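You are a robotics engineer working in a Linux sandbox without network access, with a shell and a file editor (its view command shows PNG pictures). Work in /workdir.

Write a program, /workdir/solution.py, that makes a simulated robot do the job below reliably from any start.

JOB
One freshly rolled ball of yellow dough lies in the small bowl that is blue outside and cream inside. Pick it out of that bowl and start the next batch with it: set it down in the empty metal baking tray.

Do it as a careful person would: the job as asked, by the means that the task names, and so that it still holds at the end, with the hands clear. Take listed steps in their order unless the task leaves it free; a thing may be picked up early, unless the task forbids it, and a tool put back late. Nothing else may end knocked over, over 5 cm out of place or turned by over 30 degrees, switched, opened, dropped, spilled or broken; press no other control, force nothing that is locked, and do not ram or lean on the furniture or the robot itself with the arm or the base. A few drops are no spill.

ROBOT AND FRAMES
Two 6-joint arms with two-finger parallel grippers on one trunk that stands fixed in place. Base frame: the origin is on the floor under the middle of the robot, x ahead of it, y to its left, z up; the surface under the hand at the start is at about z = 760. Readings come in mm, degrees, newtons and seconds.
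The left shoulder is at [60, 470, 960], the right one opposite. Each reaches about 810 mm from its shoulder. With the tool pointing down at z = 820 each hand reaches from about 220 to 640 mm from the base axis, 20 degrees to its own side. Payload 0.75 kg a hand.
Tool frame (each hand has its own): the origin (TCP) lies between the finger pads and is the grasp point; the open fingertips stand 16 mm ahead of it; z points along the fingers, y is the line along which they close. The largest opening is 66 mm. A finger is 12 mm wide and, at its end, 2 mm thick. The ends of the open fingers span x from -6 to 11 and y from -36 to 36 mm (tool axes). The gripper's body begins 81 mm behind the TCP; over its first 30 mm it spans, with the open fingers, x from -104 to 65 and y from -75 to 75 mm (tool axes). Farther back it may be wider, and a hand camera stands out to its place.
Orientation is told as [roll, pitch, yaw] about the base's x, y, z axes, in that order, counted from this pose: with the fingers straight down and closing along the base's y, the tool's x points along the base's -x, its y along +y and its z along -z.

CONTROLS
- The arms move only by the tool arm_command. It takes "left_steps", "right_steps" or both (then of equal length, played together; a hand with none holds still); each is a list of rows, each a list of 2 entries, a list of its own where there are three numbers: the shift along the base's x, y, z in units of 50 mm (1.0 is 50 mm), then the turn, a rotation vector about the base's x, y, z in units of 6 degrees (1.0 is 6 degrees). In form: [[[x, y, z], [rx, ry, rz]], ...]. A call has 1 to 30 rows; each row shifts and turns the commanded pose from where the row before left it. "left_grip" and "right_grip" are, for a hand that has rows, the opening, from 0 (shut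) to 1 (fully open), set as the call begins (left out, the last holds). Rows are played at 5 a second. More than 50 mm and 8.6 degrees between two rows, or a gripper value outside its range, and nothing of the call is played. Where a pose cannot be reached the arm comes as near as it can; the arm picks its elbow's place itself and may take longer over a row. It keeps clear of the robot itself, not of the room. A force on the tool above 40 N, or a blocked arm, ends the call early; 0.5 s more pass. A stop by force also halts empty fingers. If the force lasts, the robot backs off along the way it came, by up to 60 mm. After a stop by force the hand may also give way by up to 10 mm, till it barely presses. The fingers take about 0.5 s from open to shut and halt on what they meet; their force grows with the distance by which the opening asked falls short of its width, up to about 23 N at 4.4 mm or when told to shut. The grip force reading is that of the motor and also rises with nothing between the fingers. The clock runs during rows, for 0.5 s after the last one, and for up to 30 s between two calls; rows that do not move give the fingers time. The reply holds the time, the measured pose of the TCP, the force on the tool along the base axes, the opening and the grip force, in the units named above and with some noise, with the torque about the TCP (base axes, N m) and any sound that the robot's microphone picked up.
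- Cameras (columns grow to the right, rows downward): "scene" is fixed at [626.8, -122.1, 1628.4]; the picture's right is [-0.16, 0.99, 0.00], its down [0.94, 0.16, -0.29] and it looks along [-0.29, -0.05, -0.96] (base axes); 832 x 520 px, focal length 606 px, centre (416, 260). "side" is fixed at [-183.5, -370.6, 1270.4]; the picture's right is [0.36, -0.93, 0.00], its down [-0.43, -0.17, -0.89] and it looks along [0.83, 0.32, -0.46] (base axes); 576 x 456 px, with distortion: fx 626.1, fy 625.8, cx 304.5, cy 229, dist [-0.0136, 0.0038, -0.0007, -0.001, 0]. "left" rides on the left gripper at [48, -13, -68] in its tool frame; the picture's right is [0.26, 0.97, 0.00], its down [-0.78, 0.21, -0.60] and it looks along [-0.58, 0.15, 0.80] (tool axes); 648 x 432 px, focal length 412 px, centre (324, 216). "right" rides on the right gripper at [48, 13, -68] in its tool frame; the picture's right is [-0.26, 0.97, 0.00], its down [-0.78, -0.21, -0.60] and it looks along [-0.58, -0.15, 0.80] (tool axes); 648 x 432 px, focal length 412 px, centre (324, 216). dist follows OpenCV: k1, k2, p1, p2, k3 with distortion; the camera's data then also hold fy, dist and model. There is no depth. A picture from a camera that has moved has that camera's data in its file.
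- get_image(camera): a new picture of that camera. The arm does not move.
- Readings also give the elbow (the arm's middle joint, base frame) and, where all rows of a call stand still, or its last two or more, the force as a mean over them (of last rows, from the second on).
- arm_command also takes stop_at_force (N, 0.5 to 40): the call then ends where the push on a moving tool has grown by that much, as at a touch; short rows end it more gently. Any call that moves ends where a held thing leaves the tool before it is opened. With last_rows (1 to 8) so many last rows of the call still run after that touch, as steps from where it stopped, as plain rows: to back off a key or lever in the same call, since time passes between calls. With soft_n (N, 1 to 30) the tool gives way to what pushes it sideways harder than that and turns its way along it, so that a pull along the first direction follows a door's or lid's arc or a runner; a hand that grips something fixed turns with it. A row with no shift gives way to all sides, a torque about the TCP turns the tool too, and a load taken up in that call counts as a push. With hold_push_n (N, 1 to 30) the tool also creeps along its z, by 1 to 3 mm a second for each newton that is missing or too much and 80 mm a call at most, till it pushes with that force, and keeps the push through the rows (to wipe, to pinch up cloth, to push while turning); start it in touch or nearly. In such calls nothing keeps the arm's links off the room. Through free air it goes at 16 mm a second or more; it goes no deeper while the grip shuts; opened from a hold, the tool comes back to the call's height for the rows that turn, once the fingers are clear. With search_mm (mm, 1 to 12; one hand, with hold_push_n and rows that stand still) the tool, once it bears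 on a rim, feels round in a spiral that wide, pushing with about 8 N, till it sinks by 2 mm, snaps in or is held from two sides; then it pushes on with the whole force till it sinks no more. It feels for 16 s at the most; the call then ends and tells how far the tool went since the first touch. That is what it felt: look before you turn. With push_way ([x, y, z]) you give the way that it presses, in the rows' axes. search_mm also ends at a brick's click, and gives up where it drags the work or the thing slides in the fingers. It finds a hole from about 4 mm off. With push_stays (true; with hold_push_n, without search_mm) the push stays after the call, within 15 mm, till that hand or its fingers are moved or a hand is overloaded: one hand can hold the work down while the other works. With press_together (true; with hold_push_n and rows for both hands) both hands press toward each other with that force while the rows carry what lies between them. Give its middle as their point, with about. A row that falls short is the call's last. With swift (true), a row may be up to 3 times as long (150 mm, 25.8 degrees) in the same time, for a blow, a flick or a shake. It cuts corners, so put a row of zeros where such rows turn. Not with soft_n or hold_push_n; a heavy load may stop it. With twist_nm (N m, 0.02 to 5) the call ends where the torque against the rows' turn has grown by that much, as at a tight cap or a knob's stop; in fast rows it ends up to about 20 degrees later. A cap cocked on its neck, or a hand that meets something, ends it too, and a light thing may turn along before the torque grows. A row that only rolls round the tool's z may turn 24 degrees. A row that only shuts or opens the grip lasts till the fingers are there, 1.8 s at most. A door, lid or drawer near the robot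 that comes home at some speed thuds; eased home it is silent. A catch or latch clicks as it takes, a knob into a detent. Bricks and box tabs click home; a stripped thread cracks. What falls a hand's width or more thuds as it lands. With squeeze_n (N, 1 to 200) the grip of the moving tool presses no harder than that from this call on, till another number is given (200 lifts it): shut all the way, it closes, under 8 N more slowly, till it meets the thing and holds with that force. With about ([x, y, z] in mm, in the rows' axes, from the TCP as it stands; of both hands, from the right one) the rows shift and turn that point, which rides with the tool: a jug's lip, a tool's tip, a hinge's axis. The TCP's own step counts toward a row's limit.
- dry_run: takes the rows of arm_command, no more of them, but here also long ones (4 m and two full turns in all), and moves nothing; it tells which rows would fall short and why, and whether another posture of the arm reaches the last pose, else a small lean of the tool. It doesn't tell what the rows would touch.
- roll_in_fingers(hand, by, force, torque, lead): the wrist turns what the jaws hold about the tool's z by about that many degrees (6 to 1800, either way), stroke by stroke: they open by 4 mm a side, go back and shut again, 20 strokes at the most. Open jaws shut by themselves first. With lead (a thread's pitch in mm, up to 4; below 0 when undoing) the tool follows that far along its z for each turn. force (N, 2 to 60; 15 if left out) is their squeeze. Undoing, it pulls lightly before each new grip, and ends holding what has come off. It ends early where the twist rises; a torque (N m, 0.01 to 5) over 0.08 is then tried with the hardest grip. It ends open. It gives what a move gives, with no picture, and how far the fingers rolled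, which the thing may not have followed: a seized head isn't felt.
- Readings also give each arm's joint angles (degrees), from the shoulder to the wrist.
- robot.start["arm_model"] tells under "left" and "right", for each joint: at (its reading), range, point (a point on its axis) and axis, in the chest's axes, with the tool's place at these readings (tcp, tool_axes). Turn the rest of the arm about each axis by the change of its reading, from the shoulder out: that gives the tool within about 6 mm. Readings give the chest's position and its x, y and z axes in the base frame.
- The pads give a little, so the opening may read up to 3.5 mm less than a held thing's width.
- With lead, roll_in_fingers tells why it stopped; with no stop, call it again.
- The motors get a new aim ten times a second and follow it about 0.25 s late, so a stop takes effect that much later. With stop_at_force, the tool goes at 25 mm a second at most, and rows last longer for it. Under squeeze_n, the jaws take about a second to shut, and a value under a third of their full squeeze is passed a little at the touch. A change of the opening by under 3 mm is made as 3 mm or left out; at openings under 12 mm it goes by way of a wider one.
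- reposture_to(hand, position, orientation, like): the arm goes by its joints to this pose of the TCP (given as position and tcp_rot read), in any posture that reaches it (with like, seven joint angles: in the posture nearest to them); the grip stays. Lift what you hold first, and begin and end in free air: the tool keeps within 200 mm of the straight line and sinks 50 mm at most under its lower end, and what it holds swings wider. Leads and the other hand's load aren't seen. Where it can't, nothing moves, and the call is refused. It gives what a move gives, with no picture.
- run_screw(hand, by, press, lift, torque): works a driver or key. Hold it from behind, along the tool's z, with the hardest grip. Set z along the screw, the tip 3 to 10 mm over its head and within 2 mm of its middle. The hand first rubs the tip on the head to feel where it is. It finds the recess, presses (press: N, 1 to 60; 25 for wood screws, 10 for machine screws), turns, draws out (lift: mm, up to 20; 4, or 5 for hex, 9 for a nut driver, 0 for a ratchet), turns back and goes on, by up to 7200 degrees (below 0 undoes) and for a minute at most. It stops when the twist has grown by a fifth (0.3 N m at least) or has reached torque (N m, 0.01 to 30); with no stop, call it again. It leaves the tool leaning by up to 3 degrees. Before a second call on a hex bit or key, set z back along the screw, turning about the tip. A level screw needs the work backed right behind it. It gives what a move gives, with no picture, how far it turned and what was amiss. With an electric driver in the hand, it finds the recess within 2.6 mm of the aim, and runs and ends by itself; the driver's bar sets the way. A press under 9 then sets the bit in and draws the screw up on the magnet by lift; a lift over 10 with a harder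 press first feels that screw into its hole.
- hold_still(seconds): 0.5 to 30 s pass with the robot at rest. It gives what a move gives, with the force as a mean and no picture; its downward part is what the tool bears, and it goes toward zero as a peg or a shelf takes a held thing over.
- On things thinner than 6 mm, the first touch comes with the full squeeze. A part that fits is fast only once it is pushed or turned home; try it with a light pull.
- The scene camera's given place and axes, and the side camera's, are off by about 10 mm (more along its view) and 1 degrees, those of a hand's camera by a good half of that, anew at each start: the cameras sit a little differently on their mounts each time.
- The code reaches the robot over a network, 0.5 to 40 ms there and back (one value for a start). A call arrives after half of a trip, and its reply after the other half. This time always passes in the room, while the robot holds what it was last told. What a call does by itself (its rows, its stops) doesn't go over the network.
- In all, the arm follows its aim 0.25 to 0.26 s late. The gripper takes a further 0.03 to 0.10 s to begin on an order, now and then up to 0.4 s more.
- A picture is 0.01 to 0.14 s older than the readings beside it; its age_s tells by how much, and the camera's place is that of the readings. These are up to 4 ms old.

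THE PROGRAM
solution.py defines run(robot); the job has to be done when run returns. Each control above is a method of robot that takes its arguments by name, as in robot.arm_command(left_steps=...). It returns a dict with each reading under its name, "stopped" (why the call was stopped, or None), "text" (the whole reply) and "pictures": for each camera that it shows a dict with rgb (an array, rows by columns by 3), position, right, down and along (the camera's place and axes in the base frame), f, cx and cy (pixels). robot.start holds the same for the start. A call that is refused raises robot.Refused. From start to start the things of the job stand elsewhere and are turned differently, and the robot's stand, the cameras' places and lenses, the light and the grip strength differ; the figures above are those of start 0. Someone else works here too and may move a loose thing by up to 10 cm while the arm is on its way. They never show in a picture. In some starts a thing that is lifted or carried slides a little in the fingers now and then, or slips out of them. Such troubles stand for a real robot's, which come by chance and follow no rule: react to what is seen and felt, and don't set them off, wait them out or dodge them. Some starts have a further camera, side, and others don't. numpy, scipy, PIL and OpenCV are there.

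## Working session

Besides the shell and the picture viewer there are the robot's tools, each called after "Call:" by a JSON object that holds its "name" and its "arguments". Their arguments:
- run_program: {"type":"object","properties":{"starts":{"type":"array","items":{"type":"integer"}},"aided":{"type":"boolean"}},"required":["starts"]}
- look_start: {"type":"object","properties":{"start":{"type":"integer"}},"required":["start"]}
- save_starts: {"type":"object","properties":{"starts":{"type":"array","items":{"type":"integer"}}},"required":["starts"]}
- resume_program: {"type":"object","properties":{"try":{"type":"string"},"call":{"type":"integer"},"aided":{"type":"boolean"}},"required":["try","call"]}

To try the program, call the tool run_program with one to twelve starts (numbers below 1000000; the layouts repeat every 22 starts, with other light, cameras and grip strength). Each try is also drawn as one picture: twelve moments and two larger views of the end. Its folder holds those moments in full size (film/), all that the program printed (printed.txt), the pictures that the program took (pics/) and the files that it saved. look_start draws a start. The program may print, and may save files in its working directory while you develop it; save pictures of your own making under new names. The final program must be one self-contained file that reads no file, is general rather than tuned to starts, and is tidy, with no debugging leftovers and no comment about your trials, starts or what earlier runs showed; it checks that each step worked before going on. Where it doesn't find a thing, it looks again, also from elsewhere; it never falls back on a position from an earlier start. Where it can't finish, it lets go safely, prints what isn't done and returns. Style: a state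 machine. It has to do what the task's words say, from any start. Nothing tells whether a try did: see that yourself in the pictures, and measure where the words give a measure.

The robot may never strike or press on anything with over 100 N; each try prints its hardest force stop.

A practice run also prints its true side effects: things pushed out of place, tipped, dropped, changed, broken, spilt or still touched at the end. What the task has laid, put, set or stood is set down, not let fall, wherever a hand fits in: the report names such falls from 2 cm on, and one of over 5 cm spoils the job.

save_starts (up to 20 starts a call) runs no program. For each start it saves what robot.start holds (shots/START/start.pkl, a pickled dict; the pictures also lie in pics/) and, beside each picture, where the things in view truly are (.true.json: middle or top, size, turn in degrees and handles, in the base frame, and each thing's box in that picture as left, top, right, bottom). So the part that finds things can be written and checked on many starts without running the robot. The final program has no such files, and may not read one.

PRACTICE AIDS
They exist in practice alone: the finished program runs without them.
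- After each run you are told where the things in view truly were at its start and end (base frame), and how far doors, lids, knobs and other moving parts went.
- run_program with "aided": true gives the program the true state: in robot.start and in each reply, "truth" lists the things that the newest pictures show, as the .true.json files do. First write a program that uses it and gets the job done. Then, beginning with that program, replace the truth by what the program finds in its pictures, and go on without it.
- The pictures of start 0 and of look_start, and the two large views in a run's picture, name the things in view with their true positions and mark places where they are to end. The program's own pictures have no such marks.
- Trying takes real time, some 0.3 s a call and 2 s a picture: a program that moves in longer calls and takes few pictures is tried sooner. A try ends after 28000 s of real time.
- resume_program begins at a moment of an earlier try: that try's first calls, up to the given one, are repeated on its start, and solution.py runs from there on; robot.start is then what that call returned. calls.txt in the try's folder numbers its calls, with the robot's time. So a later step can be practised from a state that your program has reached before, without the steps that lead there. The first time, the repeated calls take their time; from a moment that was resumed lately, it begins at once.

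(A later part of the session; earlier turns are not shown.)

```bash
cd /workdir && wc -l dev/core.py dev/tail.py && cat dev/core.py
```

```text
  692 dev/core.py
   59 dev/tail.py
  751 total
"""Take the dough ball out of the blue bowl and set it down in the empty baking tray.

The fixed camera finds the bowl, the ball and the tray; the hand's camera guides the fingers
onto the ball. The dough yields to about a newton, so it is gripped by width, not by force.
Where no hand reaches both bowl and tray, the ball rests on the counter while the hands change.
"""
from collections import Counter
from dataclasses import dataclass

import cv2
import numpy as np
from scipy.optimize import least_squares
from scipy.spatial.transform import Rotation

# Lengths are in mm and angles in degrees, in the base frame unless told otherwise.
COUNTER_Z = 760.0
BALL_RADIUS = 13.1
BOWL_RADIUS, BOWL_RIM_Z, BOWL_FLOOR_Z = 74.0, COUNTER_Z + 67, COUNTER_Z + 5
TRAY_HALF, TRAY_RIM_Z, TRAY_FLOOR_Z = 142.0, COUNTER_Z + 27, COUNTER_Z + 3
MAP_X, MAP_Y, MAP_STEP = (180.0, 960.0), (-720.0, 660.0), 2.0

TIP_Z = 16.0                           # the fingertips, along the tool's z
GRASP = np.array([3.5, 0.0, 6.0])      # the ball's middle between the pads, in the tool frame
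FULL_GAP, APPROACH_GAP = 66.0, 40.0
PINCH = 3.2                            # how much narrower than the ball the fingers close
WALL_MARGIN = 72.0                     # between the ball's new place and the tray's walls
BOWL_LEAN, OPEN_LEAN = 15.0, 22.0      # the fingers' greatest lean in the bowl and elsewhere
OVER_BOWL_Z, OVER_TRAY_Z, TRAVEL_Z = BOWL_RIM_Z + 50, TRAY_RIM_Z + 42, BOWL_RIM_Z + 85

UP = np.array([0.0, 0.0, 1.0])
FINGERS_DOWN = np.diag([-1.0, 1.0, -1.0])
STILL = [[0, 0, 0], [0, 0, 0]]


def unit(v):
    return v / np.linalg.norm(v, axis=-1, keepdims=True)


def turn(axis, degrees):
    return Rotation.from_rotvec(np.radians(degrees) * unit(np.array(axis, float))).as_matrix()


def at_height(point, z):
    return np.array([point[0], point[1], z], float)


def flat_distance(a, b):
    return np.linalg.norm(np.asarray(a)[..., :2] - np.asarray(b)[..., :2], axis=-1)


def square(size):
    return np.ones((size, size), np.uint8)


# ---------------------------------------------------------------- pictures

class View:
    """A white-balanced picture with its pinhole camera and colour masks."""

    def __init__(self, picture):
        self.position = np.array(picture["position"], float)
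        self.axes = np.array([picture[k] for k in ("right", "down", "along")], float)
        self.focal = float(picture["f"])
        self.centre = np.array([picture["cx"], picture["cy"]], float) - 0.5
        rgb = picture["rgb"].astype(np.float32)
        if picture.get("dist") is not None:
            lens = np.array([[self.focal, 0, self.centre[0]], [0, self.focal, self.centre[1]], [0, 0, 1]])
            rgb = cv2.undistort(rgb, lens, np.array(picture["dist"], float))
        self.rgb = self.balanced(cv2.GaussianBlur(rgb, (0, 0), 0.7))
        hue, saturation, self.value = cv2.split(cv2.cvtColor(self.rgb, cv2.COLOR_RGB2HSV))
        self.yellow = (hue > 37) & (hue < 54) & (saturation > 0.30) & (self.value > 0.2)
        self.blue = (hue > 195) & (hue < 245) & (saturation > 0.12) & (self.value > 0.3) & (self.value < 0.85)
        self.dark = (self.value < 0.4) & (saturation < 0.3)

    @staticmethod
    def balanced(rgb):
        """Scale the colours so that the bright, pale surfaces become a neutral 0.9."""
        top = rgb.max(axis=2)
        pale = (top - rgb.min(axis=2) < 0.3 * top) & (top > 0.7 * np.percentile(top, 97)) & (top < 252)
        white = np.median(rgb[pale], axis=0) if pale.sum() > 500 else np.full(3, 200.0)
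        return (rgb * (0.9 / np.maximum(white, 60.0))).astype(np.float32)

    def project(self, points):
        seen = (np.asarray(points, float) - self.position) @ self.axes.T
        return self.centre + self.focal * seen[..., :2] / np.maximum(seen[..., 2:], 1e-3)

    def rays(self, pixels):
        flat = (np.asarray(pixels, float) - self.centre) / self.focal
        return unit(np.concatenate([flat, np.ones_like(flat[..., :1])], axis=-1) @ self.axes)

    def sample(self, image, points):
        """The image's values at the points' pixels; zero outside the picture."""
        pixels = np.clip(self.project(points), -9, 9999).astype(np.float32)
        return cv2.remap(image.astype(np.float32), pixels, None, cv2.INTER_LINEAR)


class Map:
    """A view redrawn on the level plane at height z; rows follow x and columns y."""

    def __init__(self, view, z):
        x, y = np.meshgrid(np.arange(*MAP_X, MAP_STEP), np.arange(*MAP_Y, MAP_STEP), indexing="ij")
        self.points = np.dstack([x, y, np.full_like(x, z)])
        self.yellow = view.sample(view.yellow, self.points)
        self.blue = view.sample(view.blue, self.points)
        robot = cv2.morphologyEx(view.dark.astype(np.uint8), cv2.MORPH_OPEN, square(7))
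        clear = view.sample(1 - robot, self.points) > 0.99
        self.seen = cv2.erode(clear.astype(np.uint8), square(5)).astype(np.float32)
        shade = np.log(view.sample(view.rgb[..., 0], self.points) + 0.1)
        self.slope_x = cv2.Sobel(shade, cv2.CV_32F, 0, 1, scale=1 / 8)
        self.slope_y = cv2.Sobel(shade, cv2.CV_32F, 1, 0, scale=1 / 8)

    def edges(self, angle, full):
        """How clearly (0 to 1) each cell lies on an edge whose normal has this angle (radians)."""
        c, s = np.float32(np.cos(angle)), np.float32(np.sin(angle))
        across = np.abs(c * self.slope_x + s * self.slope_y)
        along = np.abs(c * self.slope_y - s * self.slope_x)
        return np.clip((across - 2 * along) / full, 0, 1) * self.seen

    def room(self):
        """Each cell's distance from the nearest edge, dough or unseen place."""
        bare = (np.hypot(self.slope_x, self.slope_y) < 0.05) & (self.seen > 0) & (self.yellow == 0)
        bare[0] = False
        return cv2.distanceTransform(bare.astype(np.uint8), cv2.DIST_L2, 5) * MAP_STEP


def shifted(image, rows, columns):
    """At each cell, the value of the cell so many rows and columns further on."""
    return cv2.warpAffine(image, np.float32([[1, 0, -columns], [0, 1, -rows]]), image.shape[::-1])


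def find_bowl(view):
    """The middle of the round rim that is blue outside and pale inside, or None."""
    plan = Map(view, BOWL_RIM_Z)
    radius = BOWL_RADIUS / MAP_STEP
    near_blue = cv2.dilate(plan.blue, square(5))
    angles = np.linspace(0, 2 * np.pi, 48, endpoint=False)
    ring, blue = 0, 0
    for angle in angles:
        step = radius * np.cos(angle), radius * np.sin(angle)
        ring = ring + shifted(cv2.dilate(plan.edges(angle, 0.03), square(2)), *step) / len(angles)
        blue = blue + shifted(near_blue, *step) / len(angles)
    inside = (int(1.2 * radius),) * 2
    pale = (cv2.blur(plan.blue, inside) < 0.03) & (cv2.blur(plan.yellow, inside) < 0.15)
    score = (ring + np.minimum(blue, 0.25)) * pale
    best = np.unravel_index(score.argmax(), score.shape)
    return plan.points[best] if score[best] > 0.72 else None


@dataclass
class Tray:
    middle: np.ndarray
    axes: np.ndarray
    support: float

    def local(self, points):
        return (np.asarray(points)[..., :2] - self.middle) @ self.axes

    def margin(self, points):
        """How far the points lie inside the nearest wall; below zero outside."""
        beyond = np.abs(self.local(points)) - TRAY_HALF
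        return np.maximum(-beyond.max(axis=-1), 0) - np.linalg.norm(np.maximum(beyond, 0), axis=-1)

    def nearest(self, point, margin):
        """The place nearest to the point that keeps this margin to the walls."""
        return self.middle + self.axes @ np.clip(self.local(point), margin - TRAY_HALF, TRAY_HALF - margin)


def find_tray(view, near=None):
    """The square rim with no more than one ball of dough in it, or None.

    With near, only the surroundings of that place count, and more of the rim may be hidden.
    """
    plan = Map(view, TRAY_RIM_Z)
    half = int(round(TRAY_HALF / MAP_STEP))
    size = int(np.hypot(*plan.seen.shape))
    allowed = np.ones_like(plan.seen) if near is None else np.float32(flat_distance(plan.points, near) < 140)
    best = None
    for yaw in np.radians(np.arange(0, 90, 2.0)):
        axes = np.array([[np.cos(yaw), -np.sin(yaw)], [np.sin(yaw), np.cos(yaw)]])
        to_plan = np.c_[axes.T, np.array(plan.seen.shape[::-1]) / 2 - axes.T @ [size / 2, size / 2]]

        def upright(image):
            return cv2.warpAffine(image, to_plan, (size, size), flags=cv2.INTER_LINEAR | cv2.WARP_INVERSE_MAP)

        def both_walls(image, rows, columns):
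            wall = cv2.blur(image, (2 * rows or 1, 2 * columns or 1))
            return shifted(wall, rows, columns) + shifted(wall, -rows, -columns)

        seen = upright(plan.seen)
        visible = (both_walls(seen, half, 0) + both_walls(seen, 0, half)) / 4
        ends = both_walls(cv2.dilate(upright(plan.edges(yaw, 0.06)), np.ones((3, 1))), half, 0)
        sides = both_walls(cv2.dilate(upright(plan.edges(yaw + np.pi / 2, 0.06)), np.ones((1, 3))), 0, half)
        found = (ends + sides) / 4
        dough = cv2.boxFilter(upright(plan.yellow), -1, (2 * half, 2 * half), normalize=False) * MAP_STEP ** 2
        score = (found - 0.5 * (visible - found)) * (dough < 1200) * (np.minimum(ends, sides) > 0.4) * upright(allowed)
        row, column = np.unravel_index(score.argmax(), score.shape)
        if best is None or score[row, column] > best.support:
            middle = (to_plan @ [column, row, 1])[::-1] * MAP_STEP + [MAP_X[0], MAP_Y[0]]
            best = Tray(middle, axes, float(score[row, column]))
    return best if best.support > (0.4 if near is None else 0.3) else None


@dataclass
class Ball:
    """A ball's outline, seen from origin along ray."""
    origin: np.ndarray
    ray: np.ndarray
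    size: float     # the mean angular radius
    width: float    # the radius along the frame's y, as a share of the mean

    def centre(self):
        return self.origin + self.ray * BALL_RADIUS / np.sin(self.size)

    def at_height(self, z):
        return self.origin + self.ray * (z - self.origin[2]) / min(self.ray[2], -1e-3)


def fit_ball(view, pixels):
    """Fit a slightly oval outline to these edge pixels; None if they show too little of one."""
    rays = view.rays(pixels)
    middle = unit(rays.mean(axis=0))
    across = unit(np.array([0.0, 1.0, 0.0]) - middle[1] * middle)
    plane = np.array([across, np.cross(middle, across)])
    flat = rays @ plane.T / (rays @ middle)[:, None]
    scale = np.linalg.norm(flat, axis=1).mean()
    noise = 0.02 + 0.5 / (view.focal * scale)

    def polar(shape):
        offsets = flat / scale - shape[:2]
        return np.linalg.norm(offsets, axis=1), np.arctan2(offsets[:, 1], offsets[:, 0])

    def misfit(shape):
        radii, angles = polar(shape)
        oval = shape[2] * (1 + shape[3] * np.cos(2 * angles) + shape[4] * np.sin(2 * angles))
        return np.r_[(radii - oval) / noise, shape[3:] / 0.03]

    fit = least_squares(misfit, [0, 0, 1, 0, 0], loss="soft_l1")
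    angles = polar(fit.x)[1][np.abs(fit.fun[:-2]) < 2]
    if len(np.unique(np.floor(angles / (2 * np.pi) * 18))) < 7 or np.hypot(*fit.x[3:]) > 0.35:
        return None
    return Ball(view.position, unit(middle + scale * fit.x[:2] @ plane), np.arctan(scale * fit.x[2]), 1 + fit.x[3])


def find_balls(view, least_area):
    """The round yellow things in a picture; edges against the robot or the frame are left out."""
    yellow = cv2.morphologyEx(view.yellow.astype(np.uint8), cv2.MORPH_OPEN, square(3))
    black = ((view.value < 0.33) & ~view.yellow).astype(np.uint8)
    hidden = cv2.dilate(cv2.erode(black, square(5)), square(11))
    hidden[:2] = hidden[-2:] = hidden[:, :2] = hidden[:, -2:] = 1
    balls = []
    for contour in cv2.findContours(yellow, cv2.RETR_EXTERNAL, cv2.CHAIN_APPROX_NONE)[0]:
        pixels = contour[:, 0][hidden[contour[:, 0, 1], contour[:, 0, 0]] == 0]
        if cv2.contourArea(contour) >= least_area and len(pixels) >= 12:
            balls.append(fit_ball(view, pixels))
    return [ball for ball in balls if ball]


def finger_outline(gap):
    """Points on the fingertips' outline (tool frame), each with a second one further along it."""
    pairs = []
    for side in (-1, 1):
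        y = side * (gap / 2 - 0.8)
        near, far = np.array([9.4, y, TIP_Z]), np.array([0.0, y, TIP_Z])
        back = near + [0, side * 1.6, 0]
        for start, end in ((back + 16 * np.array([0.21, side * 0.40, -1]), back), (near, far),
                           (far, far + 20 * np.array([-0.35, side * 0.09, -1]))):
            for part in np.linspace(0.1, 0.9, 8):
                point = start + part * (end - start)
                pairs.append([point, point - side * unit(end - start)])
    return np.array(pairs)


def locate_camera(view, gap):
    """A hand camera's true place and axes in the tool frame, from its view of the fingertips, or None."""
    outline = finger_outline(gap)
    shade = np.clip(view.value, 0.15, 0.65)

    def traced(points):
        pixels = view.project(points)
        return pixels[..., 0, :], unit(pixels[..., 1, :] - pixels[..., 0, :])[..., ::-1] * [1, -1]

    def contrast(pixels, normals, width):
        smooth = cv2.GaussianBlur(shade, (0, 0), width / 2)
        outside, inside = (cv2.remap(smooth, np.float32(pixels + step * normals), None, cv2.INTER_LINEAR,
                                     borderMode=cv2.BORDER_REPLICATE) for step in (width, -width))
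        return outside - inside

    def as_seen(error):
        return (outline - view.position - error[:3]) @ Rotation.from_rotvec(error[3:]).as_matrix() + view.position

    steps = np.arange(-19.5, 20, 1.5)
    shifts = np.stack(np.meshgrid(steps, steps, steps), axis=-1).reshape(-1, 3)
    error = np.r_[shifts[contrast(*traced(outline - shifts[:, None, None]), 6.0).mean(axis=1).argmax()], 0, 0, 0]
    for reach in (8.0, 4.0):
        pixels, normals = traced(as_seen(error))
        probes = pixels + np.arange(-reach, reach, 0.25)[:, None, None] * normals
        edges = probes[contrast(probes, normals, 1.5).argmax(axis=0), np.arange(len(pixels))]

        def misfit(guess):
            return np.r_[((traced(as_seen(guess))[0] - edges) * normals).sum(axis=1), guess[3:] / np.radians(0.3)]

        fit = least_squares(misfit, error, loss="cauchy", x_scale=[1] * 3 + [0.01] * 3)
        error = fit.x
    if (np.abs(fit.fun) < 1.5).mean() < 0.8:
        return None
    return view.position + error[:3], view.axes @ Rotation.from_rotvec(error[3:]).as_matrix().T


# ---------------------------------------------------------------- hands

class Hand:
    """One arm with its gripper and camera."""

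    def __init__(self, robot, side):
        self.robot, self.side = robot, side
        start = robot.start
        self.read(start)
        model = start["arm_model"][side]
        shoulder, elbow, wrist = (np.array(model["point"][i]) for i in (1, 3, 5))
        self.shoulder = np.array(start["chest position"]) + shoulder @ np.array(start["chest axes"])
< truncated lines 325-380 >
...or _ in range(3):
            if self.position[2] < z - 6 and not self.move(at_height(self.position, z + 8), pace=pace):
                return False
        return True

    def set_gap(self, gap):
        self.command([STILL] * 3, gap)

    def park(self):
        """Withdraw to the hand's own side, clear of the work and of the fixed camera's view of it."""
        if np.linalg.norm(self.position - self.rest) > 40:
            self.rise(OVER_BOWL_Z)
            self.move(self.rest, FINGERS_DOWN, pace=45.0, gap=FULL_GAP)

    def look(self):
        """A picture of the hand's camera, with its geometry in the tool frame."""
        view = View(self.robot.get_image(camera=self.side)["pictures"][self.side])
        view.position, view.axes = self.camera
        if not self.calibrated and self.gap > 0.9 * FULL_GAP:
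            camera = locate_camera(view, self.gap)
            if camera:
                view.position, view.axes = self.camera = camera
                self.calibrated = True
        return view

    def ball_near(self, place, within):
        """The ball (tool frame) that the hand's camera sees nearest to this place, or None."""
        balls = [ball for ball in find_balls(self.look(), 500)
                 if np.linalg.norm(self.to_base(ball.centre()) - place) < within]
        return min(balls, key=lambda ball: np.linalg.norm(self.to_base(ball.centre()) - place), default=None)

    def held_ball(self):
        return self.ball_near(self.to_base(GRASP), 18.0)


# ---------------------------------------------------------------- the job

class Job:
    """A state machine: each state is a method that returns the next state, or None at the end."""

    MOST_VISITS = 10

    def __init__(self, robot):
        self.robot = robot
        self.hands = [Hand(robot, side) for side in ("right", "left")]
        self.hand = None
        self.bowl = self.tray = self.ball = self.counter = self.spot = None
        self.other_dough = []
        self.holding = self.laid = False
        self.trouble = ""

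    def run(self):
        visits = Counter()
        state = self.survey
        while state:
            visits[state] += 1
            if visits[state] > self.MOST_VISITS:
                state = self.failed(f"the step '{state.__name__}' did not work in {self.MOST_VISITS} tries")
            try:
                state = state()
            except self.robot.Refused as refusal:
                state = None if state == self.give_up else self.failed(f"the robot refused a move ({refusal})")

    def failed(self, trouble):
        self.trouble = trouble
        return self.give_up

    # ---- knowledge of the scene

    def picture(self, camera):
        return View(self.robot.get_image(camera=camera)["pictures"][camera])

    def viewpoints(self):
        """Ever more distant ways to see the counter: the fixed cameras, then the hands' from several places."""
        yield self.picture("scene")
        yield self.picture("scene")
        if "side" in self.robot.start["pictures"]:
            yield self.picture("side")
        for hand in self.hands:
            for x, y in ((300, 0.7), (330, 0.25), (230, 0.3), (420, 0.55)):
                place = np.array([x, y * hand.shoulder[1], 1060.0])
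                hand.move(place, turn([0, 1, 0], 12) @ FINGERS_DOWN)
                yield self.picture(hand.side)
            hand.park()

    def in_bowl(self, point):
        return self.bowl is not None and flat_distance(point, self.bowl) < BOWL_RADIUS - 8

    def floor_under(self, point):
        if self.in_bowl(point):
            return BOWL_FLOOR_Z
        return TRAY_FLOOR_Z if self.tray.margin(point) > 0 else COUNTER_Z

    def our_ball(self, view):
        """The ball in the bowl or, once that is known, a lone ball near its last place; else None."""
        balls = find_balls(view, 50)
        places = [ball.at_height(COUNTER_Z + 15) for ball in balls]
        mine = [place for ball, place in zip(balls, places)
                if 0.7 < np.linalg.norm(place - ball.origin) * ball.size / BALL_RADIUS < 1.4
                and sum(flat_distance(place, other) < 62 for other in places + self.other_dough) == 1
                and (self.in_bowl(place) or self.ball is not None and flat_distance(place, self.ball) < 400)]
        if not mine:
            return None
        ball = min(mine, key=lambda place: flat_distance(place, self.bowl if self.ball is None else self.ball))
        if self.ball is None:
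            self.other_dough = [place for place in places if place is not ball]
        return ball

    def lean_limit(self, point):
        return BOWL_LEAN if self.in_bowl(point) else OPEN_LEAN

    def tray_spot(self, hand):
        """A place well inside the tray, the nearer its middle the better, or None if out of the hand's reach."""
        nearest = self.tray.nearest(hand.shoulder, WALL_MARGIN)
        for part in np.linspace(0, 1, 6):
            spot = at_height(self.tray.middle + part * (nearest - self.tray.middle), OVER_TRAY_Z)
            if hand.stretch(spot, 8.0) < 0.9:
                break
        return spot if hand.reaches(spot, OPEN_LEAN) else None

    def counter_spot(self):
        """The barest place on the counter that both hands reach, or None."""
        points = self.counter.points + UP * (OVER_TRAY_Z - COUNTER_Z)
        room = np.minimum(self.counter.room(), -self.tray.margin(points))
        if self.bowl is not None:
            room = np.minimum(room, flat_distance(points, self.bowl) - BOWL_RADIUS - 15)
        stretch = np.maximum(*(hand.stretch(points, 10.0) for hand in self.hands))
        score = np.minimum(room, 90) - 500 * np.maximum(stretch - 0.87, 0)
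        score[(stretch > 0.96) | (room < 35) | (points[..., 0] < 270)] = -np.inf
        best = np.unravel_index(score.argmax(), score.shape)
        return points[best] if np.isfinite(score[best]) else None

    def grasp_yaw(self):
        """The turn about the vertical that keeps the open fingers off a nearby wall."""
        outward = None
        if abs(self.tray.margin(self.ball)) < 50:
            outward = self.tray.axes[:, np.abs(self.tray.local(self.ball)).argmax()]
        if self.bowl is not None and 12 < flat_distance(self.ball, self.bowl) < BOWL_RADIUS + 55:
            outward = (self.ball - self.bowl)[:2]
        return 0.0 if outward is None else (np.degrees(np.arctan2(outward[1], outward[0])) + 90) % 180 - 90

    def sight_ball(self, within):
        """Update the ball's place from the hand's camera, by its size and by the surface that it lies on."""
        hand = self.hand
        ball = hand.ball_near(self.ball, within)
        if ball is None:
            return None
        by_size = hand.to_base(ball.centre())
        in_base = Ball(hand.to_base(ball.origin), hand.rotation @ ball.ray, ball.size, ball.width)
        by_floor = in_base.at_height(self.floor_under(self.ball) + BALL_RADIUS)
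        place = by_size + 0.4 * (by_floor - by_size) if np.linalg.norm(by_floor - by_size) < 15 else by_size
        if self.in_bowl(self.ball):
            self.bowl = self.bowl + at_height(place - self.ball, 0)
        self.ball = place
        return ball

    def lower_to_floor(self):
        """Step down till the fingertips bear on the surface or it pushes the ball up between them."""
        hand = self.hand
        floor = self.floor_under(hand.position) + TIP_Z
        if not hand.move(at_height(hand.position, floor + 16), pace=10.0):
            return False
        first, free_force = hand.held_ball(), hand.lift_force
        if first is None:
            return False
        for _ in range(14):
            height = hand.position[2]
            if hand.command([[[0, 0, -3.0 / 50], [0, 0, 0]], STILL, STILL]):
                return False
            ball = hand.held_ball()
            pressing = hand.lift_force > max(free_force, 6.0) + 2 and height - hand.position[2] < 1.5
            if pressing or ball is None or first.ray[2] - ball.ray[2] > 0.005:
                return ball is not None and hand.position[2] < floor + 18
            free_force = max(free_force, hand.lift_force) if height - hand.position[2] > 2.5 else free_force
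        return False

    def let_go(self):
        self.hand.set_gap(APPROACH_GAP - 2)
        self.holding = False
        self.ball = self.hand.to_base(GRASP)

    # ---- states

    def survey(self):
        """With both hands withdrawn, find the bowl, the tray and the ball."""
        for hand in self.hands:
            hand.park()
        bowl = tray = ball = None
        for view in self.viewpoints():
            if self.counter is None or ball is None and tray is None and bowl is None:
                self.counter = Map(view, COUNTER_Z)
            bowl = find_bowl(view) if bowl is None else bowl
            self.bowl = self.bowl if bowl is None else bowl
            tray = tray or find_tray(view)
            ball = self.our_ball(view) if ball is None else ball
            if tray and ball is not None:
                self.tray, self.ball = tray, ball
                return self.plan
        return self.failed("the empty tray was not found" if ball is not None else "the dough ball was not found")

    def plan(self):
        """Finish if the ball lies in the tray; else choose the hand that takes it next."""
        for hand in self.hands:
            hand.park()
        if self.laid and self.tray.margin(self.ball) > 0:
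            print("Done: the dough ball lies in the empty baking tray.")
            return None
        self.laid = False
        above = at_height(self.ball, OVER_BOWL_Z if self.in_bowl(self.ball) else OVER_TRAY_Z)
        by_ease = sorted(self.hands, key=lambda hand: hand.stretch(above, 0.0))
        through = [hand for hand in by_ease
                   if hand.reaches(above, self.lean_limit(self.ball)) and self.tray_spot(hand) is not None]
        self.hand = (through or by_ease)[0]
        if self.hand.stretch(above, 30.0) > 0.98:
            return self.failed("the dough ball is out of reach")
        return self.approach

    def approach(self):
        """Bring the open hand over the ball and find it with the hand's camera."""
        hand, expected = self.hand, self.ball
        rotation = hand.attitude(at_height(self.ball, TRAVEL_Z), 30.0, self.grasp_yaw())
        over = at_height(self.ball + rotation[:, 0] * 35, TRAVEL_Z)
        if not (hand.rise(OVER_BOWL_Z) and hand.move(over, rotation, gap=FULL_GAP)):
            return self.survey
        if not self.sight_ball(within=90.0) or not hand.calibrated:
            return self.survey
        return self.survey if flat_distance(self.ball, expected) > 65 else self.descend

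    def descend(self):
        """Go down in stages, looking after each, till the ball lies between the pads."""
        hand = self.hand
        above = at_height(self.ball, OVER_BOWL_Z if self.in_bowl(self.ball) else OVER_TRAY_Z)
        lean = self.lean_limit(self.ball) if hand.reaches(above, self.lean_limit(self.ball)) else 30.0
        rotation = hand.attitude(above, lean, self.grasp_yaw())
        for height, within in ((70.0, 30.0), (24.0, 20.0)):
            if not hand.move(self.ball - rotation @ GRASP + UP * height, rotation, pace=18.0, gap=APPROACH_GAP):
                return self.survey
            ball = self.sight_ball(within)
            if ball is None:
                return self.survey
        self.width = 2 * BALL_RADIUS * ball.width
        for _ in range(10):
            off = hand.to_tool(self.ball) - GRASP
            if abs(off[0]) < 2.0 and abs(off[1]) < 2.5 and off[2] < 2.0:
                return self.grasp
            if off[2] > 8:
                self.width = 2 * BALL_RADIUS * ball.width
            off[2] = max(off[2] - (3.0 if np.hypot(*off[:2]) > 2.5 else 0.5), 0.0)
            ball = hand.move(hand.to_base(off), pace=8.0) and self.sight_ball(within=15.0)
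            if not ball or hand.lift_force > 12:
                break
        off = hand.to_tool(self.ball) - GRASP
        return self.grasp if ball and np.all(np.abs(off) < [4.0, 5.0, 5.0]) else self.survey

    def grasp(self):
        """Close to a little under the ball's width, lift, and see that the ball came along."""
        hand = self.hand
        hand.set_gap(self.width + 4)
        hand.set_gap(self.width - PINCH)
        self.holding = True
        hand.rise(hand.position[2] + 25, pace=25.0)
        return self.carry if hand.held_ball() else self.lost

    def carry(self):
        """Look where the tray is now, and carry the ball over it or over a bare place for the other hand."""
        hand = self.hand
        near_bowl = self.bowl is not None and flat_distance(hand.position, self.bowl) < 2 * BOWL_RADIUS
        if not hand.rise(OVER_BOWL_Z if near_bowl else OVER_TRAY_Z, pace=25.0) and not hand.held_ball():
            return self.lost
        self.tray = find_tray(self.picture("scene"), self.tray.middle) or self.tray
        self.spot = self.tray_spot(hand)
        if self.spot is None:
            self.spot = self.counter_spot()
        if self.spot is None:
            return self.failed("there is no bare place where the other hand could take the ball over")
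        path = np.linspace(hand.position, self.spot, 20)
        near_bowl = self.bowl is not None and flat_distance(path, self.bowl).min() < 2 * BOWL_RADIUS
        over = at_height(self.spot, OVER_BOWL_Z if near_bowl else OVER_TRAY_Z + 8)
        rotation = hand.attitude(over, OPEN_LEAN)
        arrived = (hand.rise(over[2] - 8, pace=25.0) and hand.move(over, rotation, pace=28.0)
                   and hand.move(self.spot - UP * 8, rotation, pace=15.0))
        if not hand.held_ball():
            return self.lost
        return self.check_spot if arrived else self.carry

    def check_spot(self):
        """Make sure that the tray is still under the ball, or still well away from the place on the counter."""
        was_inside = self.tray.margin(self.spot) > 0
        self.tray = find_tray(self.picture("scene"), self.tray.middle) or self.tray
        margin = self.tray.margin(self.hand.position)
        return self.set_down if (margin > WALL_MARGIN - 22 if was_inside else margin < -30) else self.carry

    def set_down(self):
        """Lower the ball till it touches, open, and leave straight up."""
        if not self.lower_to_floor():
            return self.carry if self.hand.held_ball() else self.lost
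        self.let_go()
        self.laid = True
        return self.survey

    def lost(self):
        """The ball is not in the fingers: open them and look for it again."""
        self.let_go()
        return self.survey

    def give_up(self):
        """Put down what is held, withdraw, and tell what is left undone."""
        print(f"Not done: the dough ball has not been set down in the tray; {self.trouble}.")
        if self.holding:
            self.lower_to_floor()
            self.let_go()
        for hand in self.hands:
            hand.park()


def run(robot):
    Job(robot).run()
```

```bash
cd /workdir && cat dev/tail.py && ls runs runs/007_start3 && cut -c1-220 runs/007_start3/printed.txt | head -150
```

```text
# ======== development logging ========
np.set_printoptions(precision=1, suppress=True, linewidth=200)
class Spy:
    def __init__(self, robot):
        self.r = robot; self.start = robot.start; self.Refused = robot.Refused; self.t = 0; self.n = 0; self.job = None
        self.truth = {}; self.note(robot.start); self.last = None
    def note(self, rep):
        T = rep.get('truth') or []
        for t in T:
            if t['name'] in ('small bowl', 'spare baking tray') and 'centre' in t:
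                old = self.truth.get(t['name'])
                if old is not None and np.linalg.norm(np.array(old) - t['centre']) > 3: print('      !! MOVED', t['name'], old, '->', t['centre'], t['yaw'])
                self.truth[t['name']] = t['centre']
        B = [t for t in T if t['name'] == 'dough ball']
        if 'others' not in self.truth and B:
            self.truth['others'] = self.truth['small bowl']
        if B:
            o = self.truth['others']
            B = [t for t in B if not (t['centre'][0] > o[0] + 190 and t['centre'][1] < o[1] + 20 and t['centre'][2] < 776)]
        self.ball = B[0] if B else None
    def tb(self):
        b = self.ball
        if not b: return 'T none'
        K = np.array(b['corners']) if 'corners' in b else np.zeros((4, 3))
        return 'T %s top+%.0f ext %s' % (np.array(b['centre']), b.get('top_z', 0) - b['centre'][2], np.ptp(K, axis=0)[:2])
    def arm_command(self, **k):
        rep = self.r.arm_command(**k); self.n += 1; self.t = rep['t']
        s = 'left' if 'left_steps' in k else 'right'
        print('    #%d %.1f %s %s rot %s F %s gap %.1f%s' % (self.n, rep['t'], s[0], np.array(rep[s + '_position']), np.array(rep[s + '_tcp_rot']), np.array(rep.get(s + '_mean force') or rep[s + '_contact_force']), rep[s + '_finger_gap'], ' STOP ' + str(rep['stopped']) if rep['stopped'] else ''))
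        for line in rep['text'].split('\n'):
            if line.split(':')[0] not in self.start and 'mean force' not in line and 'joints allow' not in line: print('       text:', line[:200])
        return rep
    def get_image(self, camera):
        rep = self.r.get_image(camera=camera); self.n += 1; self.note(rep)
        return rep
def run(robot):
    spy = Spy(robot); job = Job(spy)
    def wrap(name):
        f = getattr(Job, name)
        def g(self):
            print('[%s] t=%.1f #%d' % (name, spy.t, spy.n))
            r = f(self)
            if name == 'survey': print('   bowl', self.bowl, 'ball', self.ball, 'tray', self.tray and (self.tray.middle, round(self.tray.support, 2)), spy.tb())
            if name in ('carry', 'check_spot'): print('   spot', self.spot, 'tray', self.tray.middle, round(self.tray.support, 2), spy.truth.get('spare baking tray'))
            if name == 'descend': print('   width', getattr(self, 'width', None))
            return r
        g.__name__ = name; setattr(Job, name, g)
    for n in 'survey plan approach descend grasp carry check_spot set_down lost give_up'.split():
        if hasattr(Job, n): wrap(n)
    bn = Hand.ball_near
    def ball_near(self, place, within):
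        b = bn(self, place, within)
        print('      see#%d' % spy.n, b and '%s w %.1f rayz %.4f base %s' % (b.centre(), 2 * BALL_RADIUS * b.width, b.ray[2], self.to_base(b.centre())), spy.tb())
        return b
    Hand.ball_near = ball_near
    job.run()
    print('END t=%.1f' % spy.t)
runs:
003_start0
004_start4
004_start6
005_start0
005_start3
005_start6
006_start14
006_start2
007_start3

runs/007_start3:
calls.txt
film
film.png
pics
printed.txt
solution.py
[survey] t=0.0 #0
    #1 2.6 r [ 272.7 -422.  1004.9] rot [0.6 0.2 0. ] F [13.1  4.2  2.9] gap 66.0
    #2 4.5 l [ 271.9  421.1 1002.6] rot [-0.3  0.1  0. ] F [11.3 -3.4  2.1] gap 66.0
   bowl [ 406. -124.  827.] ball [ 406.2 -123.8  775. ] tray (array([628., 248.]), 0.92) T [ 400. -140.  778.] top+13 ext [28. 25.]
[plan] t=4.5 #3
[approach] t=4.5 #3
    #4 8.8 r [ 365.8 -128.1  910.2] rot [ 0.1 -0.4  0. ] F [-11.2 -13.8  -2.8] gap 66.0
      see#5 [-35.6  -2.7 132.5] w 25.1 rayz 0.9164 base [ 402.3 -130.5  777.9] T [ 400. -140.  778.] top+13 ext [28. 25.]
[descend] t=8.8 #5
    #6 10.8 r [ 402.6 -131.4  854.6] rot [-0.6  0.   0.1] F [-13.1 -12.6   1.6] gap 40.0
      see#7 [ 2.3  2.6 76.5] w 25.0 rayz 0.9466 base [ 400.2 -129.6  778.1] T [ 400. -140.  778.] top+13 ext [28. 25.]
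    #8 12.2 r [ 407.7 -125.6  812.1] rot [ 0.4 -0.3  0.2] F [2.2 2.9 6. ] gap 40.0
      see#9 [10.3 -4.4 34.2] w 25.1 rayz 0.9232 base [ 397.6 -129.8  777.8] T [ 400. -140.  778.] top+13 ext [28. 25.]
    #10 13.7 r [ 402.6 -130.2  787.1] rot [ 0.4 -0.3  0.2] F [2.5 2.4 5.6] gap 40.0
      see#11 [ 5.8 -0.4  9.3] w 25.1 rayz 0.8570 base [ 396.9 -130.6  777.8] T [ 400. -140.  778.] top+13 ext [28. 25.]
    #12 14.5 r [ 402.1 -130.8  785.3] rot [ 0.5 -0.3  0.2] F [10.3  8.8 10.6] gap 39.5
      see#13 [ 5.  -0.2  7.8] w 25.1 rayz 0.8489 base [ 397.1 -130.9  777.5] T [ 400. -140.  778.] top+13 ext [28. 25.]
   width 25.057599246534377
[grasp] t=14.5 #13
    #14 15.8 r [ 401.7 -129.2  784.9] rot [ 0.9 -0.5  0.2] F [10.2  9.5 10.7] gap 28.5
    #15 17.1 r [ 401.5 -128.3  785.2] rot [ 1.1 -0.6  0.2] F [10.9 10.9  9.9] gap 21.5
    #16 18.1 r [ 393.5 -136.3  794.2] rot [-1.1  1.5  0.2] F [ 4.4  3.5 -8.8] gap 21.5
    #17 19.0 r [ 392.9 -136.9  816.3] rot [-1.3  1.8  0.2] F [-1.7 -1.4 -9.5] gap 21.5
      !! MOVED small bowl [400.0, -140.0, 794.0] -> [397.0, -150.0, 794.0] -89.0
      see#18 [ 3.7 -0.3 10.4] w 22.9 rayz 0.8502 base [ 388.9 -137.4  806.1] T [ 390. -146.  809.] top+14 ext [28. 20.]
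[carry] t=19.0 #18
    #19 20.3 r [ 395.3 -135.   884.7] rot [-1.3  1.8  0.2] F [ 0.   0.  -8.8] gap 21.5
    #21 23.6 r [328.4  22.9 895.1] rot [ 5.1 -3.6 -0.7] F [-11.7 -22.6  -3. ] gap 21.5
    #22 25.5 r [324.7  24.3 826.4] rot [ 4.5 -2.8 -0.2] F [1.  2.9 5.3] gap 21.5
      see#23 [ 3.4 -0.1 10.8] w 22.7 rayz 0.8506 base [321.8  25.  815.4] T [325.  13. 816.] top+15 ext [28. 20.]
   spot [324.  22. 829.] tray [628. 250.] 0.91 [622.0, 242.0, 774.0]
[check_spot] t=25.5 #23
   spot [324.  22. 829.] tray [628. 248.] 0.92 [622.0, 242.0, 774.0]
[set_down] t=25.5 #24
    #25 28.0 r [324.2  24.2 792.4] rot [ 4.5 -2.8 -0.1] F [2.4 3.2 5.5] gap 21.5
      see#26 [ 3.6 -0.1 10.5] w 22.8 rayz 0.8504 base [321.1  24.9 781.8] T [325.  13. 782.] top+14 ext [28. 20.]
    #27 29.1 r [323.9  23.7 787.9] rot [ 4.3 -2.7 -0.1] F [-0.7 -1.3  5. ] gap 21.5
      see#28 [ 3.7 -0.1 10.3] w 22.8 rayz 0.8505 base [320.7  24.4 777.4] T [325.  12. 778.] top+14 ext [29. 21.]
    #29 30.3 r [324.2  24.  785.6] rot [ 4.5 -2.8 -0.1] F [2.  3.9 5.2] gap 21.5
      see#30 [ 3.8 -0.1 10.2] w 22.8 rayz 0.8505 base [320.9  24.7 775.2] T [325.  13. 776.] top+14 ext [28. 20.]
    #31 31.4 r [323.4  23.2 781.2] rot [ 4.3 -2.7 -0.1] F [0.6 1.1 5.1] gap 21.5
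      see#32 [ 3.9 -0.1 10. ] w 22.9 rayz 0.8505 base [319.9  23.9 771.1] T [324.  12. 771.] top+14 ext [28. 20.]
    #33 32.6 r [323.3  23.1 779.4] rot [ 4.3 -2.7 -0.1] F [-1.4 -3.   6.7] gap 21.5
      see#34 [ 4.2 -0.1  9.4] w 23.0 rayz 0.8499 base [319.6  23.7 769.8] T [324.  12. 770.] top+14 ext [28. 20.]
    #35 33.7 r [323.4  23.3 779.3] rot [ 4.3 -2.7 -0.1] F [-1.8 -3.3 10.6] gap 22.0
      see#36 [ 4.4 -0.1  9.1] w 23.2 rayz 0.8500 base [319.4  23.9 770. ] T [324.  12. 770.] top+14 ext [28. 20.]
    #37 35.1 r [322.7  25.7 779.9] rot [ 4.8 -2.8 -0.1] F [ -6.  -10.8   7.4] gap 37.8
[survey] t=35.1 #37
    #38 36.6 r [320.4  19.2 851.5] rot [ 1.7 -1.2 -0.1] F [-0.4 -0.4 -8.1] gap 38.0
    #39 37.5 r [321.1  20.2 885.5] rot [ 1.7 -1.2 -0.1] F [-0.7 -0.9 -8.1] gap 38.0
    #40 40.8 r [ 274.8 -416.3 1027.6] rot [ 3.  -0.6  0.3] F [9.9 3.1 1.8] gap 66.0
   bowl [ 404. -130.  827.] ball [333.8  25.6 775. ] tray (array([628., 248.]), 0.92) T [325.  12. 770.] top+13 ext [28. 22.]
[plan] t=40.8 #41
[approach] t=40.8 #41
    #42 45.6 l [296.   30.1 910.3] rot [ 0.1 -0.4  0. ] F [-8.5 18.8 -3.2] gap 66.0
      see#43 [-26.2 -22.9 145.3] w 23.9 rayz 0.9365 base [323.3   7.4 765.1] T [325.  12. 770.] top+13 ext [28. 22.]
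[descend] t=45.6 #43
    #44 47.6 l [323.2   8.9 843.8] rot [ 0.7 -0.1  0. ] F [-11.2  18.4   1.2] gap 40.0
      see#45 [-0.2 -0.2 76.3] w 23.9 rayz 0.9369 base [323.6   9.6 767.5] T [325.  12. 770.] top+13 ext [28. 22.]
    #46 48.9 l [327.8   5.4 803.6] rot [-0.5 -0.4  0. ] F [ 1.8 -3.7  5.7] gap 40.0
      see#47 [ 4.4  4.9 35.1] w 23.9 rayz 0.8949 base [323.6  10.  768.4] T [325.  12. 770.] top+13 ext [28. 22.]
    #48 50.5 l [326.5   9.4 779.9] rot [-0.6 -0.4  0. ] F [ 1.1 -3.8  5.4] gap 40.0
      see#49 [ 3.2  0.7 11.3] w 24.3 rayz 0.8339 base [323.4   9.9 768.6] T [325.  12. 770.] top+13 ext [28. 22.]
    #50 51.2 l [326.2   9.9 777. ] rot [-0.6 -0.4  0. ] F [ 1.6 -4.9  4.7] gap 40.0
      see#51 [2.9 0.1 8.4] w 24.4 rayz 0.8227 base [323.3   9.9 768.6] T [325.  12. 770.] top+13 ext [28. 22.]
   width 23.90116293793716
[grasp] t=51.2 #51
    #52 52.4 l [326.   10.3 775.9] rot [-0.6 -0.3  0.1] F [  6.  -11.2   9.3] gap 28.2
    #53 53.5 l [326.   11.5 776. ] rot [-0.6 -0.3  0. ] F [  6.4 -11.5   9.7] gap 21.2
    #54 54.9 l [322.5  19.2 783. ] rot [1.5 0.8 0.1] F [ 1.9 -1.1 -0.6] gap 20.2 STOP stopped in row 2 (left hand): the held thing left the tool; the commanded pose is now the measured one
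       text: stopped in row 2 (left hand): the held thing left the tool; the commanded pose is now the measured one
      see#55 [2.4 0.4 7.6] w 23.4 rayz 0.8163 base [320.   19.8 775.4] T [321.  21. 777.] top+14 ext [26. 12.]
[carry] t=54.9 #55
    #56 56.1 l [319.6  22.7 818.8] rot [3.  1.8 0.2] F [-1.5  1.4 -8.8] gap 20.2
    #57 56.8 l [319.7  21.7 837.1] rot [3.  1.8 0.2] F [-0.6  0.4 -9.9] gap 20.2
    #59 62.0 l [586.5 283.1 859.8] rot [-2.9 -2.2 -0.1] F [-24.8   8.1  -0.2] gap 20.2
    #60 63.4 l [588.4 288.6 825.7] rot [-1.1 -1.7  0. ] F [ 4.8 -3.   6.3] gap 20.2
      see#61 [3.4 0.3 6.2] w 24.1 rayz 0.8166 base [585.2 288.8 819.4] T [587. 289. 819.] top+14 ext [25. 12.]
   spot [586. 290. 829.] tray [628. 248.] 0.92 [622.0, 242.0, 774.0]
[check_spot] t=63.4 #61
   spot [586. 290. 829.] tray [628. 248.] 0.67 [622.0, 242.0, 774.0]
[set_down] t=63.4 #62
    #63 66.0 l [588.2 289.  795.1] rot [-1.  -1.8  0.1] F [ 4.5 -2.1  5.8] gap 20.2
      see#64 [ 4.4 -0.1  4.6] w 24.9 rayz 0.8164 base [583.9 288.8 790.4] T [586. 290. 789.] top+14 ext [24. 12.]
    #65 67.1 l [588.  290.3 791. ] rot [-0.7 -1.7  0. ] F [0.4 0.1 4.8] gap 20.2
      see#66 [3.9 0.1 5.4] w 24.5 rayz 0.8163 base [584.3 290.3 785.5] T [586. 291. 784.] top+14 ext [25. 12.]
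    #67 68.3 l [587.6 290.5 787.3] rot [-0.6 -1.5  0. ] F [-3.5  1.8  5. ] gap 20.2
      see#68 [3.6 0.1 5.8] w 24.2 rayz 0.8162 base [584.2 290.5 781.4] T [585. 291. 781.] top+14 ext [24. 12.]
    #69 69.4 l [587.9 290.3 785.4] rot [-0.6 -1.6  0. ] F [ 2.5 -0.5  5.6] gap 20.2
      see#70 [ 4.2 -0.1  4.8] w 24.7 rayz 0.8163 base [583.8 290.2 780.5] T [586. 291. 779.] top+14 ext [25. 12.]
    #71 70.6 l [587.3 290.4 781.7] rot [-0.6 -1.5  0. ] F [-2.5  1.2  5.1] gap 20.2
      see#72 [ 4.9 -0.3  3.9] w 25.1 rayz 0.8166 base [582.5 290.1 777.7] T [585. 291. 775.] top+14 ext [24. 12.]
    #73 71.7 l [588.4 290.  780. ] rot [-0.7 -1.8  0. ] F [ 4.7 -1.2  5.3] gap 20.2
      see#74 [ 4.6 -0.2  4.3] w 24.9 rayz 0.8164 base [583.9 289.8 775.5] T [586. 291. 773.] top+14 ext [24. 12.]
    #75 72.8 l [588.5 290.  779.3] rot [-0.7 -1.8  0. ] F [-0.7  0.4  8.3] gap 20.5
      see#76 [ 5.1 -0.3  3.5] w 25.2 rayz 0.8159 base [583.5 289.6 775.7] T [586. 290. 773.] top+14 ext [24. 12.]
    #77 75.0 l [588.5 289.7 779.6] rot [-0.5 -1.9 -0.1] F [-2.1  1.   0.1] gap 38.2
[survey] t=75.0 #77
    #78 76.6 l [583.  291.5 851.8] rot [0.5 1.  0. ] F [-1.  -0.2 -8.6] gap 38.2
    #79 77.5 l [584.7 290.9 885. ] rot [0.4 1.  0. ] F [-1.4 -0.3 -8.2] gap 38.2
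    #80 80.2 l [ 279.   421.1 1029.7] rot [-0.8 -2.2 -0.2] F [11.9 -4.5  3.7] gap 66.0
   bowl [ 402. -132.  827.] ball [591.5 294.8 775. ] tray (array([628., 250.]), 0.91) T [587. 291. 773.] top+13 ext [29. 21.]
[plan] t=80.2 #81
Done: the dough ball lies in the empty baking tray.
END t=80.2
```

```bash
cd /workdir && sed -n 312,395p dev/core.py
```

```text
    """One arm with its gripper and camera."""

    def __init__(self, robot, side):
        self.robot, self.side = robot, side
        start = robot.start
        self.read(start)
        model = start["arm_model"][side]
        shoulder, elbow, wrist = (np.array(model["point"][i]) for i in (1, 3, 5))
        self.shoulder = np.array(start["chest position"]) + shoulder @ np.array(start["chest axes"])
        self.arm_length = np.linalg.norm(elbow - shoulder) + np.linalg.norm(wrist - elbow)
        self.hand_length = np.linalg.norm(np.array(model["tcp"]) - wrist)
        self.rest = self.shoulder * [1, 0.9, 1] + [210, 0, 40]
        stated = View(start["pictures"][side])
        self.camera = self.to_tool(stated.position), stated.axes @ self.rotation
        self.calibrated = False

    def read(self, reply):
        def reading(name):
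            return reply.get(f"{self.side}_{name}")

        self.position = np.array(reading("position"), float)
        self.rotation = Rotation.from_euler("xyz", reading("tcp_rot"), degrees=True).as_matrix() @ FINGERS_DOWN
        self.gap = reading("finger_gap")
        self.lift_force = (reading("mean force") or reading("contact_force"))[2]

    def to_tool(self, point):
        return (np.asarray(point) - self.position) @ self.rotation

    def to_base(self, point):
        return self.position + self.rotation @ point

    def stretch(self, points, lean):
        """The share of the arm's length that it takes to bring the TCP there with the fingers leaning out."""
        out = flat_distance(points, self.shoulder) - self.hand_length * np.sin(np.radians(lean))
        up = np.asarray(points)[..., 2] - self.shoulder[2] + self.hand_length * np.cos(np.radians(lean))
        return np.hypot(out, up) / self.arm_length

    def reaches(self, points, lean):
        return self.stretch(points, lean) < 0.955

    def attitude(self, point, most_lean, yaw=0.0):
        """Fingers down and turned by yaw, leaning out just enough to keep the elbow well bent."""
        leans = np.linspace(0, most_lean, 16)
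        lean = leans[min((self.stretch(point, leans) > 0.925).sum(), len(leans) - 1)]
        return turn(np.cross(point - self.shoulder, UP), lean) @ turn(UP, yaw) @ FINGERS_DOWN

    def command(self, rows, gap=None):
        """Play the rows; returns why they were stopped, or None."""
        grip = {} if gap is None else {f"{self.side}_grip": gap / FULL_GAP}
        reply = self.robot.arm_command(**{f"{self.side}_steps": rows}, **grip)
        self.read(reply)
        return reply["stopped"]

    def move(self, position, rotation=None, pace=35.0, gap=None):
        """Go straight to the pose by up to pace mm a row, easing in and out; False if stopped."""
        shift = position - self.position
        spin = Rotation.from_matrix(np.eye(3) if rotation is None else rotation @ self.rotation.T).as_rotvec(True)
        count = int(np.ceil(1.35 * max(np.linalg.norm(shift) / pace, np.linalg.norm(spin) / 7.0, 0.1)))
        shares = np.sqrt(np.sin(np.pi * (np.arange(count) + 0.5) / count))
        rows = [[(shift * share / 50).tolist(), (spin * share / 6).tolist()] for share in shares / shares.sum()]
        return not any(self.command(rows[first:first + 30], gap) for first in range(0, count, 30))

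    def rise(self, z, pace=35.0):
        """Go straight up till the readings show this height; False if stopped."""
        for _ in range(3):
            if self.position[2] < z - 6 and not self.move(at_height(self.position, z + 8), pace=pace):
                return False
        return True

    def set_gap(self, gap):
        self.command([STILL] * 3, gap)

    def park(self):
        """Withdraw to the hand's own side, clear of the work and of the fixed camera's view of it."""
        if np.linalg.norm(self.position - self.rest) > 40:
            self.rise(OVER_BOWL_Z)
            self.move(self.rest, FINGERS_DOWN, pace=45.0, gap=FULL_GAP)

    def look(self):
        """A picture of the hand's camera, with its geometry in the tool frame."""
        view = View(self.robot.get_image(camera=self.side)["pictures"][self.side])
        view.position, view.axes = self.camera
        if not self.calibrated and self.gap > 0.9 * FULL_GAP:
            camera = locate_camera(view, self.gap)
```

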